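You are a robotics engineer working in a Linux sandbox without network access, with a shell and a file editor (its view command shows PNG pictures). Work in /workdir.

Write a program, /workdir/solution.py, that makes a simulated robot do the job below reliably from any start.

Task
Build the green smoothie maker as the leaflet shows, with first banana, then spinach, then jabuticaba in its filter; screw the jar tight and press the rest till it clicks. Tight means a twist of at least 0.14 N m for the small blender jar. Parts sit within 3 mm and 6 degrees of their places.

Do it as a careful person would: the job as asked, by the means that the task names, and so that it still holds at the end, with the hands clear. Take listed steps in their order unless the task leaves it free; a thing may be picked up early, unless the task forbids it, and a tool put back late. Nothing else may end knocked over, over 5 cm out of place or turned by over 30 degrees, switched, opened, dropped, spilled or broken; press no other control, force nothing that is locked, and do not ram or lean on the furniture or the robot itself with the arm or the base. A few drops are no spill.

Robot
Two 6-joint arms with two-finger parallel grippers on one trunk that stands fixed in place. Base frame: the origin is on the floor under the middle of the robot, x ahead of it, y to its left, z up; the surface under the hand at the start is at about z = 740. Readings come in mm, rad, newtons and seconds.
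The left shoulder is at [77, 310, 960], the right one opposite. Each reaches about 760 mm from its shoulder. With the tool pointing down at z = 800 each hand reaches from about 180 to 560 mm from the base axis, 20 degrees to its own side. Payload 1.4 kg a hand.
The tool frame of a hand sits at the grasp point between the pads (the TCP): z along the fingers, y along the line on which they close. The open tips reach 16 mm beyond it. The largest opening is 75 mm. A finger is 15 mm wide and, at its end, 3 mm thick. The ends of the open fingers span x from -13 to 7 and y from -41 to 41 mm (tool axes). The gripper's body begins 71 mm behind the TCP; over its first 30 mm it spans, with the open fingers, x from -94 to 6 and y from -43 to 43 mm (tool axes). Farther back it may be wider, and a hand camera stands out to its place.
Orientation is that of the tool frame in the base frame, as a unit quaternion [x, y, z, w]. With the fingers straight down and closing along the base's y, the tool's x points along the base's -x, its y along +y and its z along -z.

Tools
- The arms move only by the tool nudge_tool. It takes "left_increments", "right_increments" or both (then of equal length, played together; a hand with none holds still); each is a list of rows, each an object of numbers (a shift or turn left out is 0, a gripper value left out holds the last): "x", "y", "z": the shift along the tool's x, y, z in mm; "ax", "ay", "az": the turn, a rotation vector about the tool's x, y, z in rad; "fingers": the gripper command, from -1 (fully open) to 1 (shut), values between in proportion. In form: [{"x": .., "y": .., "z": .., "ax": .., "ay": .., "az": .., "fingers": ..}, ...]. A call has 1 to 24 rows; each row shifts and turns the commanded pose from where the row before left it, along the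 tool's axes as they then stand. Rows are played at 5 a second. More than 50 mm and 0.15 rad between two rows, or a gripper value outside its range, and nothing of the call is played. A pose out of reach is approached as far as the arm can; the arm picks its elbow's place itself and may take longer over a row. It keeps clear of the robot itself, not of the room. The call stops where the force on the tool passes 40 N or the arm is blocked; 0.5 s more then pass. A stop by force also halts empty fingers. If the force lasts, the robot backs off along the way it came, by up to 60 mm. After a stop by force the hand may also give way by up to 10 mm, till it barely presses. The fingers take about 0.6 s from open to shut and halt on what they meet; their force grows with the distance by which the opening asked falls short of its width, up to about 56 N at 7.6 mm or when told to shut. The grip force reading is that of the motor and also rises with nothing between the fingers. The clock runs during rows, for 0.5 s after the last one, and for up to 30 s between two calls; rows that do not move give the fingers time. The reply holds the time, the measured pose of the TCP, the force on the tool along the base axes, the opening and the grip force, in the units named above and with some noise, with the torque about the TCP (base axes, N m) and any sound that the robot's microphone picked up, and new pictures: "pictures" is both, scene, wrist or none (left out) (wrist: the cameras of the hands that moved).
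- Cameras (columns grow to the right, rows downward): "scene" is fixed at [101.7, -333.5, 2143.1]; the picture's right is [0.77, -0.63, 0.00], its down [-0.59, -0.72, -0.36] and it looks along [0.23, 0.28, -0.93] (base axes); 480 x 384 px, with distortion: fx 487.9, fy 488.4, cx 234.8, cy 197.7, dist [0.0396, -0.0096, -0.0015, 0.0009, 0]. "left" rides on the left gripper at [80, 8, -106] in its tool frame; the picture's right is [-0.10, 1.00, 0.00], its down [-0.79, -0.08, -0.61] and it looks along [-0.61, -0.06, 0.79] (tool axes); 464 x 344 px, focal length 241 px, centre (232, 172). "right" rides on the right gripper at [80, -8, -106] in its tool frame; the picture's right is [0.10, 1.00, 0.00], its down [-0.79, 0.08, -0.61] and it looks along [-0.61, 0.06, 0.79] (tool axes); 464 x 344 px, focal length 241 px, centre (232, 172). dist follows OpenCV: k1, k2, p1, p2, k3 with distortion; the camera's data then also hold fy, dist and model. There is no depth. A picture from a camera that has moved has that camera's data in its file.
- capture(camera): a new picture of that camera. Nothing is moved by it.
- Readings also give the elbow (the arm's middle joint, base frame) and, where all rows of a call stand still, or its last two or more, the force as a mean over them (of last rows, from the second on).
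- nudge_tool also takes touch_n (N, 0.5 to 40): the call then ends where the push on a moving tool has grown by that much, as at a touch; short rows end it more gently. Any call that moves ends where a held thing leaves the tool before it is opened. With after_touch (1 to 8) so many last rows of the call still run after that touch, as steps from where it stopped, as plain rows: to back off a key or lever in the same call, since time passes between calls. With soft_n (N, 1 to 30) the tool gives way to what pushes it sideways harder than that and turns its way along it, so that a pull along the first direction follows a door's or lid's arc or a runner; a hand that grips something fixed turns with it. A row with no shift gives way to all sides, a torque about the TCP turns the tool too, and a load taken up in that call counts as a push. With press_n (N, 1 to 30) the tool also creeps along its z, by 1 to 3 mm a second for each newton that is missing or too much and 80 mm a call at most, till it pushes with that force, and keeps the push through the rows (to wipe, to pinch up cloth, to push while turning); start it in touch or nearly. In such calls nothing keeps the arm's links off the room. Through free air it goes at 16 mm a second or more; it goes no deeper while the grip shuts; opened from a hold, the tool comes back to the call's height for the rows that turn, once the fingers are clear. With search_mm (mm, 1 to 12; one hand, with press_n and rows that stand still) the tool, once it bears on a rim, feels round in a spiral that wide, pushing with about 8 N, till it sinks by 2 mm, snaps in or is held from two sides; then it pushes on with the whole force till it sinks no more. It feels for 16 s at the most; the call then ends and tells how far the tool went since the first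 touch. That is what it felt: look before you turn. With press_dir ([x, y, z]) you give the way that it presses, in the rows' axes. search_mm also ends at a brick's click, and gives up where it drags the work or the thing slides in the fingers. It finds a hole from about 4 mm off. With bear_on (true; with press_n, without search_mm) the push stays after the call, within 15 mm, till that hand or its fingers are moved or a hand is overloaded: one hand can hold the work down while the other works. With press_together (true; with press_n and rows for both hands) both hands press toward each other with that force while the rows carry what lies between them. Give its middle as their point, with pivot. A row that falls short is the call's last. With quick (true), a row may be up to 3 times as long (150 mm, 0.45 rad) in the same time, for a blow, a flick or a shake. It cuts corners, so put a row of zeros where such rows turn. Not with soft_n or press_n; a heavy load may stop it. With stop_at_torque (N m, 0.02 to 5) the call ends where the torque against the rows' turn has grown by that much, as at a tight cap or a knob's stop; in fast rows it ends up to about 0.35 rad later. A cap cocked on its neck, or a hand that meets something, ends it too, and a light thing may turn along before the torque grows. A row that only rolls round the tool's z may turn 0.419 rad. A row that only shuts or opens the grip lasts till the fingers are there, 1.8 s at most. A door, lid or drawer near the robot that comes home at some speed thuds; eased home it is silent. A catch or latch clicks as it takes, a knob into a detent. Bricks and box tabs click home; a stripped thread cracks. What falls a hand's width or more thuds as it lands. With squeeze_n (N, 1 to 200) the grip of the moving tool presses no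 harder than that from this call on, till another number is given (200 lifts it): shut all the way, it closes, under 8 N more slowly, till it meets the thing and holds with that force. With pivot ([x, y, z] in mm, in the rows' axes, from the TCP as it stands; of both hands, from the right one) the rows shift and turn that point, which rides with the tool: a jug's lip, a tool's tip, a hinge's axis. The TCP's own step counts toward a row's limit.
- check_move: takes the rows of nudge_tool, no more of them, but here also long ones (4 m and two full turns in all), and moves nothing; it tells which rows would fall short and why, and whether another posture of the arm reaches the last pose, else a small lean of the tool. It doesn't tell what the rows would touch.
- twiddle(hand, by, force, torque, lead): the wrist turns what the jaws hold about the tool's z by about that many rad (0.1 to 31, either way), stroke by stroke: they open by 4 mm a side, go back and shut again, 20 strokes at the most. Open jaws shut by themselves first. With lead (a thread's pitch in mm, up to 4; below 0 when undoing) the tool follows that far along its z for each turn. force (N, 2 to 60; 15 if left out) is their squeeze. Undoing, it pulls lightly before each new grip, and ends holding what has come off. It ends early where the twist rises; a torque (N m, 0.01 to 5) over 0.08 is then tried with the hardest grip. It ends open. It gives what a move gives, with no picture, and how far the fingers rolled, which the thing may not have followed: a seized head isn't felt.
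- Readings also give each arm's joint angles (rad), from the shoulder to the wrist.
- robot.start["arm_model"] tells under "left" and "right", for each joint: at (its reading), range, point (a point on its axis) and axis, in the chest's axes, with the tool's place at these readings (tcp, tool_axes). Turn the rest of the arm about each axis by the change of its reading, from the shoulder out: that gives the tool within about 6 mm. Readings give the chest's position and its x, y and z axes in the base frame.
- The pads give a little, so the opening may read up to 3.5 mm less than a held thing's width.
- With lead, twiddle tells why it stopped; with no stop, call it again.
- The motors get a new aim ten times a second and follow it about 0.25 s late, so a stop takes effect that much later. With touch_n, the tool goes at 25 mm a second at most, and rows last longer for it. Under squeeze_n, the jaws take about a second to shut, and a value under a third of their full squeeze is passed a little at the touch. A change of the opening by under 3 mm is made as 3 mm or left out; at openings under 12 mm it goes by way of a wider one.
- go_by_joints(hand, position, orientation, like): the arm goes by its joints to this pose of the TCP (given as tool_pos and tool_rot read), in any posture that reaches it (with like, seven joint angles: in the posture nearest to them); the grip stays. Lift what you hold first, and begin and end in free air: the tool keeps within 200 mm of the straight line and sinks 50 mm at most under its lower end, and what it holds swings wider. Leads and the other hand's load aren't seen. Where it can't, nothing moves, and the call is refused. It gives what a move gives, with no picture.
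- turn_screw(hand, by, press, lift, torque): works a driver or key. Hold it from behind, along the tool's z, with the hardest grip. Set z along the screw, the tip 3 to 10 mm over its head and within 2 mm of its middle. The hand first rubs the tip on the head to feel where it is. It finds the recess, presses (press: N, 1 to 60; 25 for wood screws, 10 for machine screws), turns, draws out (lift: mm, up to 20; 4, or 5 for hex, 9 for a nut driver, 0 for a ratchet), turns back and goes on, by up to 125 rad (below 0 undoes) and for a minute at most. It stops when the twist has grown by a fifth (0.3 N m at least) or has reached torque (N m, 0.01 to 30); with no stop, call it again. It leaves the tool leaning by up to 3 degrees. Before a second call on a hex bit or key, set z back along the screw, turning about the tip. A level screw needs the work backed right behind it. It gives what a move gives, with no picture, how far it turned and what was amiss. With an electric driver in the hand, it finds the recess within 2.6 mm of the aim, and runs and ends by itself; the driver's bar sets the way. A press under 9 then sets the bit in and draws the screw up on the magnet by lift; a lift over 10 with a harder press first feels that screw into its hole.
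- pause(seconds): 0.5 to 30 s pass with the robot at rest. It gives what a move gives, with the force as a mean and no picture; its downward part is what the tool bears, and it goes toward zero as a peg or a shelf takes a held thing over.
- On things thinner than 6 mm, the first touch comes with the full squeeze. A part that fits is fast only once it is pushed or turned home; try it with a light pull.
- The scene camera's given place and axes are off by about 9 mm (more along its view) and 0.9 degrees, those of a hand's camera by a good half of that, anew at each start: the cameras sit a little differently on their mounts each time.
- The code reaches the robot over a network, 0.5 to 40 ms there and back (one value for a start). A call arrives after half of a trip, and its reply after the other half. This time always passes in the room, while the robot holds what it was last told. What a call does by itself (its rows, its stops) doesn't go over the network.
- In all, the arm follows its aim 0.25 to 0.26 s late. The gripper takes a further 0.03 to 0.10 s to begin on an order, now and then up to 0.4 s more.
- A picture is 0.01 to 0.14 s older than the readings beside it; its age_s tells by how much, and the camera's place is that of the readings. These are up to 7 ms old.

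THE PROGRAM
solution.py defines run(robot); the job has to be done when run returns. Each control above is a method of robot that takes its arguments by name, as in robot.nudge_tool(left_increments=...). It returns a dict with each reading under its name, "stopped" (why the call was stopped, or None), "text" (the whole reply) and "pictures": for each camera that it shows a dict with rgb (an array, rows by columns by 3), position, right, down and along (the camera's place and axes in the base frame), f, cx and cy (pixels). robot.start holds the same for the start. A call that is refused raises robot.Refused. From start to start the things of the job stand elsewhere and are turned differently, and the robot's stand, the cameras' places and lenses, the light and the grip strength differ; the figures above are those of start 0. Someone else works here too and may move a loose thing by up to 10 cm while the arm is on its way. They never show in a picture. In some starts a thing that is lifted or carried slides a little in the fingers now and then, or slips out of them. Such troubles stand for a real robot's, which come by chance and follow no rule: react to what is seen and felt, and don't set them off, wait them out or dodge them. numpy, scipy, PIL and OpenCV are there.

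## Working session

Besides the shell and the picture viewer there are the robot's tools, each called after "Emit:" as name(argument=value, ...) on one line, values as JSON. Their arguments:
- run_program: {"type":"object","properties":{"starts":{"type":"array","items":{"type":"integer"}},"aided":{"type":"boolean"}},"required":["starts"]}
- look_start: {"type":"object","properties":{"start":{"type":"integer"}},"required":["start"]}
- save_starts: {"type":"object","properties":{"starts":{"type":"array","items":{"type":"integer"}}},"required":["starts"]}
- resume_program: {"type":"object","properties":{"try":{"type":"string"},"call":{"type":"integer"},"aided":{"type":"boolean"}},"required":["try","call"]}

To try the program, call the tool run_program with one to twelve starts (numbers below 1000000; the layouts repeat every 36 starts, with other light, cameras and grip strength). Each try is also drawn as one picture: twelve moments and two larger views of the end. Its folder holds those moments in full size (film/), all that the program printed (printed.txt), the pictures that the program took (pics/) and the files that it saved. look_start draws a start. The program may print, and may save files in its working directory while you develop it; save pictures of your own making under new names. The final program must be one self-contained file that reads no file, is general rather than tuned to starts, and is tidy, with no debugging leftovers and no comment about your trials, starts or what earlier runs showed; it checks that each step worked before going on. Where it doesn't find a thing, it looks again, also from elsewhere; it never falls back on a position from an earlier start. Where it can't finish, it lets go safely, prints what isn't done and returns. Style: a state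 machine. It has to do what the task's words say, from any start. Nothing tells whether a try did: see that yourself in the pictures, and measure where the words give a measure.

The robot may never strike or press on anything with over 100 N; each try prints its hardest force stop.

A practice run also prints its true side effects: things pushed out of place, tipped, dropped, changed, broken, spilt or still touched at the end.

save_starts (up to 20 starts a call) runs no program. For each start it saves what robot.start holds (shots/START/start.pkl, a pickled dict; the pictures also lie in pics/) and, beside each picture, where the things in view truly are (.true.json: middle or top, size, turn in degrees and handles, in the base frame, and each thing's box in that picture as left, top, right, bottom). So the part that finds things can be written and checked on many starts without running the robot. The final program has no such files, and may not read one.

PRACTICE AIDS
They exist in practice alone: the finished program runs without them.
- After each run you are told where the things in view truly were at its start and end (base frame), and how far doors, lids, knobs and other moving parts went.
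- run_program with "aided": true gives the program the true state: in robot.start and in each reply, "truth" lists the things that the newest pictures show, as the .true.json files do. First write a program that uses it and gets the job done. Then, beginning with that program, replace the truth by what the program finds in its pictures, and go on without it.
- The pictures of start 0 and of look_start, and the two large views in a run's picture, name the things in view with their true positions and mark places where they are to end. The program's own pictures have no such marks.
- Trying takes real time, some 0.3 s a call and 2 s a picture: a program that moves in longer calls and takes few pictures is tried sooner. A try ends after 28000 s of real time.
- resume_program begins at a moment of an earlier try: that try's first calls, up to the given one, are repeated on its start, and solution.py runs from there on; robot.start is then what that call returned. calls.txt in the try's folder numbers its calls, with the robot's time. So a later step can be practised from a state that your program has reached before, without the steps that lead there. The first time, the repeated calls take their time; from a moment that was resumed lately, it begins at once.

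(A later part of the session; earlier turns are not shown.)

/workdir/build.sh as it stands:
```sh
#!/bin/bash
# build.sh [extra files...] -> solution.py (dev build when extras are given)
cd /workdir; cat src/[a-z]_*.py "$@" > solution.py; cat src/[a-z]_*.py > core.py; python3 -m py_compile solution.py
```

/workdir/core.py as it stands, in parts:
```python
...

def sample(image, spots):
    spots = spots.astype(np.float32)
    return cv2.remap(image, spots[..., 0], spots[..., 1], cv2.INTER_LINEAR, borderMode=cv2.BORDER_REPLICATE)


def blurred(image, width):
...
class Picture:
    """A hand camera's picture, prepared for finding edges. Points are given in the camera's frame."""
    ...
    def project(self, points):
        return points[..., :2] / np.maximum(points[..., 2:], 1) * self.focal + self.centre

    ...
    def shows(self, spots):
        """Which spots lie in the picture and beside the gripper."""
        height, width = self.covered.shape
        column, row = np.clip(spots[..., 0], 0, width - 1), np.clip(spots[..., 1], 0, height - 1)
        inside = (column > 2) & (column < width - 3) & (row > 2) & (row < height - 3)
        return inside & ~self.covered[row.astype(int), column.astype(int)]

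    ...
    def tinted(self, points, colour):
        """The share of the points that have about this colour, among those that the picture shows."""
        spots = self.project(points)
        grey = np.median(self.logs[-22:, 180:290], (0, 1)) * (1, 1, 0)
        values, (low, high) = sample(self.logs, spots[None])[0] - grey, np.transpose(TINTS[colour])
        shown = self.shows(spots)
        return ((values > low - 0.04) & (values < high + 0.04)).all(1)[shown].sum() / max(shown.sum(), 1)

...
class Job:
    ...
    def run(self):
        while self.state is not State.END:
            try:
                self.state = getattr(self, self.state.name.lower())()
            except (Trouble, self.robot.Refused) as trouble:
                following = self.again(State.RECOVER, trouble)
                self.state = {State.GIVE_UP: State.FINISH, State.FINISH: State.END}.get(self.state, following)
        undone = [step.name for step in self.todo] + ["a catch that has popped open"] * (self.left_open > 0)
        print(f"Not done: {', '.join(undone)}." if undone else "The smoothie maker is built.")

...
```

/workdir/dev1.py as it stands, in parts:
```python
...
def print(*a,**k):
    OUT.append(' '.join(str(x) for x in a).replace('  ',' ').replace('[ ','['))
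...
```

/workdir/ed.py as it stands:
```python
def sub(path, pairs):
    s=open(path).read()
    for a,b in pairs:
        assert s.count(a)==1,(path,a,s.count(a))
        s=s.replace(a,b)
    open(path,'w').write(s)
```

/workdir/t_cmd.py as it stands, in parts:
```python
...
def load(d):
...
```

```bash
cd /workdir && cat src/a_geometry.py src/b_shapes.py src/e_arm.py
```

```text
"""Builds the smoothie maker of the leaflet, part by part, on its motor base.

All parts are round, so they are found and followed by fitting their known rims to the edges in
the hand cameras' pictures. The same fit tells how far each arm truly lies from its readings.
Lengths are in mm, in the base frame unless a name says otherwise.
"""
import re
from contextlib import suppress
from copy import copy
from dataclasses import dataclass
from enum import Enum, auto
from itertools import product

import cv2
import numpy as np
from scipy.linalg import block_diag
from scipy.spatial.transform import Rotation

UP = np.array([0.0, 0.0, 1.0])
SIDES = ("left", "right")
TABLE_Z = 740.0
BOARD_Z = 748.0
RIB_Z = 755.0
DECK_Z = 832.0


# ---------------------------------------------------------------- geometry

def unit(v):
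    return v / np.maximum(np.linalg.norm(v, axis=-1, keepdims=True), 1e-9)


def turn(rotvec):
    return cv2.Rodrigues(np.asarray(rotvec, float))[0]


def rotvec_of(rotation):
    return Rotation.from_matrix(rotation).as_rotvec()


def pose_of(rotation=np.eye(3), position=(0, 0, 0)):
    pose = np.eye(4)
    pose[:3, :3], pose[:3, 3] = rotation, position
    return pose


def inverse(pose):
    return pose_of(pose[:3, :3].T, -pose[:3, :3].T @ pose[:3, 3])


def carry(pose, points):
    return np.asarray(points, float) @ pose[:3, :3].T + pose[:3, 3]


def shifted(pose, shift):
    return pose_of(pose[:3, :3], pose[:3, 3] + shift)


def turned_about(point, rotvec):
    """The motion that turns everything by rotvec about the point."""
    rotation = turn(rotvec)
    return pose_of(rotation, point - rotation @ point)


def displaced(pose, change):
    """The pose shifted by the first three numbers and turned in place by the last three."""
    return pose_of(turn(change[3:]) @ pose[:3, :3], pose[:3, 3] + change[:3])


def change_between(start, end):
    return np.r_[end[:3, 3] - start[:3, 3], rotvec_of(end[:3, :3] @ start[:3, :3].T)]


def twist_at(point, axes=np.eye(3)):
    """Maps a shift and a turn at the point, in these axes, to a twist about the origin."""
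    return np.block([[axes, np.cross(point, axes.T).T], [np.zeros((3, 3)), axes]])


def heading(yaw):
    return np.array([np.cos(yaw), np.sin(yaw), 0.0])


def bearing(vector):
    return np.arctan2(vector[1], vector[0])


def wrapped(angle):
    return (angle + np.pi) % (2 * np.pi) - np.pi


def tilt_of(pose):
    """Degrees between a part's axis and the vertical."""
    return np.degrees(np.arccos(np.clip(pose[2, 2], -1, 1)))


def leaning(yaw, pitch):
    """Tool axes with the fingers swung from straight down by pitch (degrees) toward yaw (rad)."""
    return turn(yaw * UP) @ turn([0, -np.radians(pitch), 0]) @ np.diag([-1.0, 1.0, -1.0])


class Chain:
    """The kinematics of one arm."""
    JOINTS = [0, 1, 3, 4, 5, 6]
    LEVER = 200.0
    STRAIGHTEST = 0.55      # rad; an elbow that is bent less makes the arm swing

    def __init__(self, model, chest):
        self.home = np.array(model["at"])[self.JOINTS]
        self.limits = np.array(model["range"])[self.JOINTS]
        self.limits[2, 0] = self.STRAIGHTEST
        self.points = np.array(model["point"])[self.JOINTS] + chest
        self.axes = unit(np.array(model["axis"])[self.JOINTS])
        axes = Rotation.from_matrix(np.array(model["tool_axes"]).T).as_matrix()
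        self.tool = pose_of(axes, np.array(model["tcp"]) + chest)

    def forward(self, angles):
        """The tool's pose, and a point on each joint's axis and its direction."""
        pose, points, axes = np.eye(4), [], []
        for point, axis, change in zip(self.points, self.axes, angles - self.home):
            points.append(carry(pose, point))
            axes.append(pose[:3, :3] @ axis)
            pose = pose @ turned_about(point, axis * change)
        return pose @ self.tool, np.array(points), np.array(axes)

    def solve(self, goal, angles, offset):
        """The joint angles nearest to the goal, and by how much they miss it."""
        low, high = self.limits.T + offset
        for _ in range(60):
            pose, points, axes = self.forward(angles)
            miss = change_between(pose, goal) * np.repeat([1, self.LEVER], 3)
            if np.linalg.norm(miss) < 0.02:
                break
            slopes = np.hstack([np.cross(axes, pose[:3, 3] - points), self.LEVER * axes])
            step = np.linalg.solve(slopes @ slopes.T + 10 * np.eye(6), slopes @ miss)
            slopes[np.where(step < 0, angles <= low, angles >= high)] = 0
            step = np.linalg.solve(slopes @ slopes.T + 10 * np.eye(6), slopes @ miss)
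            if np.abs(step).max() < 1e-5:
                break
            angles = np.clip(angles + step * min(1, 0.3 / np.abs(step).max()), low, high)
        return angles, np.linalg.norm(miss)


# ---------------------------------------------------------------- the parts

class Shape:
    """A round part. Each of its profiles runs anticlockwise through corners (radius, height above the foot)."""

    def __init__(self, colour, rests_at, *profiles, housing=(), bulk=(), rubber=False):
        self.colour, self.rests_at, self.rubber = colour, rests_at, rubber
        corners = np.vstack(profiles).astype(float)
        self.radius, self.height = corners.max(0)
        self.pivot = min(self.radius, self.height / 2)      # the height on its axis by which it is lined up
        self.bulk = bulk or [(self.radius, self.height)]
        following = np.concatenate([np.roll(ring, -1) for ring in
                                    np.split(np.arange(len(corners)), np.cumsum([len(p) for p in profiles])[:-1])])
        sides = corners[following] - corners
        normals = unit(sides[:, ::-1] * (1, -1))
        earlier = normals[np.argsort(following)]
        rims, walls = [], []
        for corner, side, before, after in zip(corners, sides, earlier, normals):
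            if corner[0] > 0 and before[0] * after[1] > before[1] * after[0]:
                angles = np.linspace(0, 2 * np.pi, int(max(48, 1.7 * corner[0])), endpoint=False)
                rims += [(*corner, *before, *after, angle) for angle in angles]
            if after[0] > 0.1:
                count = int(np.clip(np.linalg.norm(side) / 2.5, 1, 30))
                walls += [(*(corner + side * (k + 0.5) / count), *after) for k in range(count)]
        rims, self.walls = np.array(rims), np.array(walls)
        self.rims, self.before, self.after = (spun(rims[:, k:k + 2], rims[:, 6]) for k in (0, 2, 4))
        core = np.abs(corners - 0.3 * (normals + earlier) * (corners[:, :1] > 0))
        self.own = np.c_[core, core[following]]
        opaque = self.own[:0] if colour == "glass" else self.own
        self.skin = np.vstack([opaque] + [(*a, *b) for a, b in zip(housing, housing[1:])])

    def edges(self, eye):
        """Points on the edges as seen from eye, the way across each edge, and whether that way leads outward."""
        faces = sum((((eye - self.rims) * normals).sum(1) > 0).astype(int) for normals in (self.before, self.after))
        kept = (faces == 1) | (faces == 2) & ((self.before * self.after).sum(1) < 0.5)
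        rims = self.rims[kept]
        across = unit(np.cross(np.cross(UP, rims), eye - rims))
        across *= np.sign((across * (self.before + self.after)[kept]).sum(1) + 1e-9)[:, None]
        radius, z, out, up = self.walls.T
        graze = (radius - up * (eye[2] - z) / out) / np.hypot(*eye[:2])
        walls, graze = np.tile(self.walls[abs(graze) < 1], (2, 1)), np.arccos(graze[abs(graze) < 1])
        angles = bearing(eye) + np.r_[graze, -graze]
        return (np.vstack([rims, spun(walls[:, :2], angles)]), np.vstack([across, spun(walls[:, 2:], angles)]),
                np.r_[faces[kept] == 1, np.ones(len(walls), bool)])


def spun(flat, angles):
    return np.c_[flat[:, 0] * np.cos(angles), flat[:, 0] * np.sin(angles), flat[:, 1]]


def ball(radius):
    angles = np.linspace(0, np.pi, 13)
    return np.round(radius * np.c_[np.sin(angles), 1 - np.cos(angles)], 3)


def rod(colour, radius, start, end):
    """A cylinder between two points (radius, height) beside a part's axis: its shape and its pose on the part."""
    out, up = np.subtract(end, start)
    length = np.hypot(out, up)
    return (Shape(colour, 0, [(0, 0), (radius, 0), (radius, length), (0, length)]),
            pose_of(turn([0, np.arctan2(out, up), 0]), (start[0], 0, start[1])))


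def hidden_by(faces, pose, points):
    """Which points, in a camera's frame, lie behind these cone faces of a part that stands at pose."""
    starts, eye = carry(inverse(pose), points), inverse(pose)[:3, 3]
    rays = eye - starts
    r0, z0, r1, z1 = faces.T[:, :, None]
    rise = z1 - z0 + 1e-3
    radius, growth = r0 + (r1 - r0) * (starts[:, 2] - z0) / rise, (r1 - r0) * rays[:, 2] / rise
    a = (rays[:, :2] ** 2).sum(1) - growth ** 2
    b = (rays[:, :2] * starts[:, :2]).sum(1) - radius * growth
    room = b ** 2 - a * ((starts[:, :2] ** 2).sum(1) - radius ** 2)
    cuts = (np.sqrt(np.abs(room)) * np.array([-1, 1])[:, None, None] - b) / (a + 1e-9)
    along = (starts[:, 2] + cuts * rays[:, 2] - z0) / rise
    return ((room > 0) & (cuts > 0) & (cuts < 1) & (along >= 0) & (along <= 1)).any((0, 1))


SHAPES = {
    "base": Shape("black", DECK_Z, [(50.4, 0.4), (54.6, 0), (54.5, 14), (53.2, 14), (50.4, 11)],
                  housing=[(66, -92), (66, -22), (57, -2), (0, -2)], bulk=[(55, 14), (82, -5)]),
    "clutch": Shape("orange", BOARD_Z, [(0, 0), (13, 0), (13, 11), (12.2, 17), (0, 17)]),
    "pad": Shape("blue", RIB_Z, [(18.6, 0), (49.9, 0), (49.9, 6), (18.6, 6)], rubber=True),
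    "collar": Shape("black", BOARD_Z, [(16.7, 0), (47.4, 0), (49.3, 2), (49.3, 42), (42.7, 42), (40.7, 40),
                                       (40.7, 16), (16.7, 16)]),
    "impeller": Shape("metal", BOARD_Z, [(0, 0), (39.7, 0), (39.7, 4), (7, 4), (7, 22), (0, 22)]),
    "gasket": Shape("red", RIB_Z, [(31.6, 0), (39, 0), (40.1, 1.2), (40.1, 4), (31.6, 4)], rubber=True),
    "jar": Shape("glass", BOARD_Z, [(0, 0), (35.9, 0), (39.4, 3.5), (38.9, 25), (51.4, 150), (0, 150)],
                 bulk=[(51, 150), (90, 132)]),
    "filter": Shape("white", BOARD_Z, [(16, 0), (30.4, 0), (30.4, 16.7), (16, 16.7)],
                    [(16, 125), (21, 125), (21, 139), (18.5, 139), (16, 136.3)]),
    "banana": Shape("yellow", BOARD_Z, [(0, 0), (12, 0), (13.9, 2), (13.9, 38), (12, 40), (0, 40)]),
    "spinach": Shape("green", BOARD_Z + 2, ball(14.45)),
    "jabuticaba": Shape("purple", BOARD_Z + 2, ball(13.35)),
    "lid": Shape("black", BOARD_Z, [(17, 0), (43.7, 0), (47.8, 3.8), (47.8, 8), (52.7, 8), (52.7, 13), (23.9, 13),
                                    (23.9, 27), (18.2, 27), (17, 26)]),
    "cap": Shape("white", BOARD_Z, [(0, 0), (13.4, 0), (16.8, 1.7), (16.8, 12.2), (20.9, 12.2), (20.9, 26.3),
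                                    (19.2, 28), (0, 28)]),
}

KNOB = [rod("bare", 12.7, (63, -45.5), (76, -45.5))]
HANDLE = [rod("white", 6.3, *ends) for ends in (((50, 134.5), (72, 133)), ((79, 124), (79, 82)), ((43, 63), (72, 75)))]


# ---------------------------------------------------------------- moving an arm

STILL = [{}, {}]
OPEN = 75.0
SHOULDER_RADIUS = 62.0
CAMERA_TILT = 37.7                      # degrees between a hand camera's axis and the fingers
TIP = np.array([2.0, 0.0, 12.0])        # the middle of the fingertips, in the tool's frame
CORNER = np.array([7.0, 0.0, 15.2])     # their lowest corner when the tool leans

# Balls (tool x, y, z and radius) that fill the camera with its stalk, the gripper's body and the wrist.
HAND = np.array([(80, 0, -106, 22), (40, 0, -115, 14), (-44, 0, -125, 42), (-44, 0, -175, 42), (-44, 0, -225, 42)]
                + [(x, y, -84, 16) for x in (-8, -44, -80) for y in (-38, 0, 38)], float)
# The same for a finger, with y counted from its gripping face.
FINGER_BALLS = ((2, 1.5, 11, 4), (-2, 3, -5, 7), (-10, 4, -25, 12), (-25, 6, -50, 18))


class Trouble(Exception):
    """Something did not go as it should."""


def fingers_for(opening):
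    return float(np.clip(1 - 2 * opening / OPEN, -1, 1))


def between(start, goal, share):
    return displaced(start, share * change_between(start, goal))


def fingertips_at(point, yaw, pitch, aside=0.0, ahead=0.0, flare=0.0):
    """The tool pose with the fingertips as low as the point, and so far to its left and ahead of it.

    The flare (rad) suits the fingers to a wall beside the point that widens upward.
    """
    axes = turn(-np.sign(aside) * flare * heading(yaw)) @ leaning(yaw, pitch)
    point = point + aside * heading(yaw + np.pi / 2) + ahead * heading(yaw)
    return pose_of(axes, point - axes @ TIP * (1, 1, 0) - axes @ CORNER * UP)


def rows_along(poses, times):
    """Rows for nudge_tool that ease along the poses, which take these times (in rows) to reach."""
    count = int(times[-1] + 2.5)
    speeds = np.minimum(np.minimum(np.arange(count) + 1, count - np.arange(count)), 3)
    marks = np.interp(np.cumsum(speeds) / speeds.sum() * times[-1], times, np.arange(len(poses))) * (1 - 1e-9)
    stops = poses[:1] + [between(poses[int(mark)], poses[int(mark) + 1], mark % 1) for mark in marks]
    steps = [change_between(np.eye(4), inverse(start) @ goal) for start, goal in zip(stops, stops[1:])]
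    return [dict(zip(("x", "y", "z", "ax", "ay", "az"), step.tolist())) for step in steps]


class Arm(Limb):
    """An arm that is sent to true poses, and exerts forces by bending its soft joints."""
    STICTION = np.array([3, 8, 5, 5, 6, 4]) / 1000                         # rad by which a joint trails its aim
    STIFFNESS = np.array([80, 80, 80, 12, 12, 12]) * 1000.0                # N mm per rad
    FLEX = np.array([0.1, 0.065, 0.16, 0, 0, 0])                           # share by which the links give as well

    def __init__(self, robot, side, slot):
        super().__init__(side, robot.start, slot)
        self.robot, self.belief, self.picture = robot, None, None
        self.aim, self.effort = self.angles, np.zeros(3)    # what the motors aim at, and the force that this exerts

    def nudge(self, rows, **options):
        for first in range(0, len(rows), 24):
            reply = self.robot.nudge_tool(**{self.side + "_increments": rows[first:first + 24]}, **options)
            for limb in self.belief.limbs:
                before = limb.angles
                limb.read(reply)
                self.belief.note_move(limb, limb.angles - before)
            self.belief.sounds += re.findall("snap|pop", reply.get("heard", ""))
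            stopped = reply["stopped"] or next((reply[key] for key in reply if "out of reach" in key), None)
            if stopped:
                for limb in self.belief.limbs if reply["stopped"] else [self]:
                    limb.aim, limb.effort = limb.motors, np.zeros(3)
                raise Trouble(f"the {self.side} arm fell short: {stopped}")

    def angles_for(self, goal, near=None):
        """The joint readings at which the tool truly stands at the goal, and by how much it misses that."""
        near = self.angles if near is None else near
        link = shifted(goal, -self.shift) @ inverse(self.tool)
        angles, miss = self.chain.solve(link, near + self.error(near), self.error(near))
        return angles - self.error(angles - self.error(near)), miss

    def reaches(self, goal, elbow=0.75):
        """Whether the goal is in reach, with the elbow bent by at least so much."""
        angles, miss = self.angles_for(goal)
        return miss < 0.5 and angles[2] > elbow and (np.abs(angles[:, None] - self.chain.limits) > 0.06).all()

    def toward(self, point, aside=0.0):
        """The yaw at which this arm faces the point, or a place so far to the left of it."""
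        way = point - self.chain.points[0]
        return bearing(way) + aside / np.linalg.norm(way[:2])

    def lead(self, angles, force):
        """How far the motors' aim has to lead these joint angles for the fingertips to exert this force."""
        pose, points, axes = self.chain.forward(angles + self.error(angles))
        return np.cross(axes, carry(pose @ self.tool, TIP) - points) @ force / self.STIFFNESS

    @property
    def lag(self):
        """By how much friction keeps the joints from their aim."""
        return self.aim - self.angles - self.lead(self.angles, self.effort)

    def rows_for(self, aims, pace):
        """The rows that lead the motors' aim along these joint angles, by at most pace mm a row."""
        poses = [self.chain.forward(angles)[0] for angles in aims]
        steps = np.array([change_between(*pair) for pair in zip(poses, poses[1:])])
        lengths = np.c_[np.linalg.norm(steps[:, :3], axis=1), 300 * np.linalg.norm(steps[:, 3:], axis=1),
                        280 * np.abs(np.diff(aims, axis=0))]
        return rows_along(poses, np.r_[0, np.cumsum(lengths.max(1) + 1e-3)] / pace)

    def follow(self, way, pace, opening=None):
        """Moves the joints through these readings."""
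        lag, aims = self.lag, [self.aim]
        for angles, ahead in zip([self.angles, *way], way):
            lag = np.clip(lag + 4 * (ahead - angles), -self.STICTION, self.STICTION)
            aims += [at + lag + self.lead(at, self.effort) for at in (angles, ahead)]
        rows = self.rows_for(aims, pace)
        if opening is not None:
            rows[0]["fingers"] = fingers_for(opening)
        self.nudge(rows + STILL)
        if np.abs(aims[-1] - aims[0]).max() > 0.12 and pace > 6:
            self.come_to_rest()
        self.aim = aims[-1]
        self.aim = self.aim - self.lag + np.clip(self.lag, -self.STICTION, self.STICTION)

    def come_to_rest(self):
        for _ in range(5):
            before = self.angles
            self.nudge([{}])
            if np.abs(self.angles - before).max() < 0.01:
                break

    def way_through(self, goals):
        """The joint readings that lead the tool through these true poses, or None if they leave its reach."""
        way = [self.angles]
        for start, goal in zip((self.pose, *goals), goals):
            count = int(np.linalg.norm(change_between(start, goal) * np.repeat([1, 200], 3)) / 25) + 1
            for share in np.arange(1, count + 1) / count:
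                angles, miss = self.angles_for(between(start, goal, share), way[-1])
                if miss > 10:
                    return None
                way.append(angles)
        return way[1:]

    def go(self, *goals, pace=35, opening=None):
        way = self.way_through(goals)
        if way is None:
            raise Trouble(f"the {self.side} arm cannot reach {goals[-1][:3, 3].round()}")
        self.follow(way, pace, opening)

    def swing_wrist(self, point, shift):
        """Shifts a point that rides with the tool by so much, as seen from above, by the wrist's two bends alone."""
        _, points, axes = self.chain.forward(self.angles + self.error(self.angles))
        slopes = np.cross(axes, point - self.shift - points)[3:5, :2]
        turns = np.linalg.solve(slopes.T, shift)
        turns *= np.abs(turns) * np.linalg.norm(slopes, axis=1) > 0.4
        self.follow([self.angles + np.r_[0, 0, 0, np.clip(turns, -0.025, 0.025), 0]], pace=4)

    def settle(self, point, goal, slack=0.7, leeway=0.0):
        """Brings a point that rides with the tool onto a goal a little below it.

        The big joints stick and slip by millimetres, so the wrist makes up for a small miss sideways.
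        """
        local, above = carry(inverse(self.pose), point), shifted(self.pose, goal - point + 3 * UP)
        for attempt in range(14):
            point = carry(self.pose, local)
            miss = goal - point
            aside = np.linalg.norm(miss[:2])
            if (aside > 4 or miss[2] > 2.5 + leeway) and attempt < 6:
                self.go(self.leaned(above, goal + 3 * UP, 0.58), pace=4)
            elif aside > slack and attempt < 10:
                self.swing_wrist(point, miss[:2])
            elif miss[2] < -1.3 - leeway:
                self.go(shifted(self.pose, max(miss[2], -4) * UP), pace=3)
            else:
                break

    def settle_at(self, pose, slack, leeway=0.0):
        """Brings the fingertips to where they are at this pose."""
        self.settle(carry(self.pose, TIP), carry(pose, TIP), slack, leeway)

    def push(self, newtons, toward=None, along=(), pace=8):
        """Pushes down, or toward a point, till further notice. Meanwhile it may strain along some poses."""
        angles, aims = self.angles, [self.aim]
        for pose in along or [self.pose]:
            angles = self.angles_for(pose, angles)[0]
            force = newtons * (-UP if toward is None else unit(toward - carry(pose, TIP)))
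            aims.append(angles + self.lead(angles, force))
        self.nudge(self.rows_for(aims, pace) + STILL)
        self.aim, self.effort = aims[-1], force

    def press(self, newtons):
        """Presses straight down for a moment, from a light touch. A hard press may be cut short as a blocked move."""
        aims = np.linspace(self.aim, self.angles + self.lead(self.angles, -newtons * UP) * (1 + self.FLEX), 7)
        pace = 1.4 * newtons
        with suppress(Trouble):
            self.nudge(self.rows_for(aims, pace) + 2 * STILL + self.rows_for(aims[::-1], pace) + STILL)

    def twist_about(self, point):
        """The anticlockwise torque (N m) on the tool about the vertical through the point."""
        return (self.torque + np.cross(self.pose[:3, 3] - point, self.force) / 1000)[2]

    def set_fingers(self, opening, **options):
        self.nudge([{"fingers": fingers_for(opening)}] + STILL, **options)

    def look(self):
        """A view: this arm as it stands for a new picture. It shares all later corrections of the arm's errors."""
        self.picture = Picture(self.robot.capture(camera=self.side)["pictures"][self.side])
        for limb in self.belief.limbs:
            self.picture.cover_gripper(inverse(self.camera) @ limb.pose, limb.opening, PALM if limb is self else BODY)
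        return copy(self)

    def clearance(self, pose, but=None):
        """How far the hand, with what it holds, would stay from the table, the shoulder and the other parts."""
        half = self.opening / 2
        fingers = [(x, sign * (half + y), z, radius) for x, y, z, radius in FINGER_BALLS for sign in (1, -1)]
        balls = np.vstack([HAND, fingers])
        for part in self.belief.parts.values():
            if part.carrier is self:
                balls = np.vstack([balls, np.pad(carry(part.local, part.shape.rims[::8]), ((0, 0), (0, 1)))])
        points, radii = carry(pose, balls[:, :3]), balls[:, 3]
        gaps = np.minimum(points[:, 2] - np.where(radii > 12, BOARD_Z, TABLE_Z - 5),
                          np.linalg.norm(points - self.chain.points[1], axis=1) - SHOULDER_RADIUS)
        for part in self.belief.parts.values():
            if part.found and part is not but and part.carrier is not self:
                ways = points - part.foot
                for radius, top in part.shape.bulk:
                    beyond = np.c_[np.linalg.norm(ways[:, :2], axis=1) - radius, ways[:, 2] - top]
                    outside, inside = np.linalg.norm(np.maximum(beyond, 0), axis=1), np.minimum(beyond.max(1), 0)
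                    gaps = np.minimum(gaps, outside + inside)
        return (gaps - radii).min()

    def leaned(self, pose, pivot, elbow=0.75):
        """The pose, with the fingers swung up about the pivot as far as it takes to bring it within reach."""
        poses = (turned_about(pivot, -np.radians(lean) * pose[:3, 1]) @ pose for lean in range(45))
        return next((p for p in poses if self.reaches(p, elbow)), pose)

    def drawn_in(self, pose):
        """The pose, or the nearest one to it toward the shoulder that is in easy reach."""
        back = -heading(self.toward(pose[:3, 3]))
        return next((p for p in (shifted(pose, back * step) for step in range(0, 200, 15)) if self.reaches(p)), pose)

    def rise(self, height):
        """Lifts the fingertips straight up to this height."""
        for _ in range(3):
            tip = carry(self.pose, CORNER)
            if tip[2] > height - 6:
                break
            lifts = np.linspace(0, height - tip[2], 4)[1:, None] * UP
            self.go(*(self.leaned(shifted(self.pose, lift), tip + lift, 0.62) for lift in lifts), pace=10)

    def travel(self, goal, pace=35, opening=None):
        """Goes to a pose in free air by a way that is in reach and keeps clear of everything known."""
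        start, ways = self.pose, []
        ends = [(self.clearance(pose), pose[:3, 3]) for pose in (start, goal)]
        for lift in (None, 0, 40, 90, 150, 220):
            height = max(start[2, 3], goal[2, 3]) + (lift or 0)
            vias = [] if lift is None else [self.drawn_in(shifted(p, UP * (height - p[2, 3]))) for p in (start, goal)]
            stops = [start, *vias, goal]
            if self.way_through(stops[1:]):
                poses = [between(a, b, share) for a, b in zip(stops, stops[1:]) for share in np.linspace(0, 1, 13)]
                wanted = [min(40, *(gap + 0.4 * np.linalg.norm(p[:3, 3] - at) for gap, at in ends)) for p in poses]
                ways.append((max(want - self.clearance(p) for want, p in zip(wanted, poses)), stops[1:]))
                if ways[-1][0] < 3:
                    break
        lack, stops = min(ways, key=lambda way: way[0], default=(np.inf, None))
        if lack > 25:
            raise Trouble(f"the {self.side} arm has no free way to {goal[:3, 3].round()}")
        self.go(*stops, pace=pace, opening=opening)

    def vantage(self, target, distance, slant, swing=0.0, below=19):
        """A free pose in reach from which the camera has the target so many degrees below its axis.

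        The slant is that of the line of sight, in degrees from straight down. The swing (rad) turns
        that line toward the robot's middle.
        """
        yaw = self.toward(target) + (swing if self.side == "right" else -swing)
        for turned, farther, flatter in product((0, 0.5, -0.5), (0, 40, -30), (0, -8, 8, -16, 16, -24, 24, -32, -40)):
            axes = leaning(yaw + turned, slant + flatter + below - CAMERA_TILT)
            eye = target - (distance + farther) * leaning(yaw + turned, slant + flatter)[:, 2]
            pose = pose_of(axes, eye - axes @ self.mount[:3, 3])
            if self.reaches(pose) and self.clearance(pose) > 25:
                return pose
        return None
```

```bash
cd /workdir && python3 - <<'E'
from ed import sub
sub('src/c_vision.py', [('''def sample(image, spots):
    spots = spots.astype(np.float32)
''','''def sample(image, spots):
    if not spots.size:
        return np.zeros(spots.shape[:-1] + image.shape[2:], np.float32)
    spots = spots.astype(np.float32)
''')])
sub('src/f_job.py', [('''            except (Trouble, self.robot.Refused) as trouble:
''','''            except (Trouble, self.robot.Refused, np.linalg.LinAlgError, cv2.error) as trouble:
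''')])
E
./build.sh dev1.py && python3 - <<'E'
import numpy as np, pickle, glob
import core
f=sorted(glob.glob('/workdir/shots/*/start.pkl'))[0]
s=pickle.load(open(f,'rb'))
p=core.Picture(s['pictures']['left'])
print(p.tinted(np.zeros((0,3)),'black'), p.shows(p.project(np.zeros((0,3)))).sum())
E
timeout 300 python3 mock.py 1 2>&1 | tail -3; awk 'length>120' core.py | wc -l
```

```text
0.0 0
1 [549.  55.] 24 24 26 28 26 54/0.10 50 54/0.25 24 24 44 52 | t801 calls 626 looks 231 arms 145 CARRY pad {}
0
```

```bash
cd /workdir && ./build.sh && mkdir -p old/v67 && cp src/*.py old/v67/ && cp solution.py old/v67/solution_final.py && tail -5 solution.py && grep -n "truth\|open(\|pickle\|imwrite" solution.py
```

```text
        return State.END


def run(robot):
    Job(robot).run()
```

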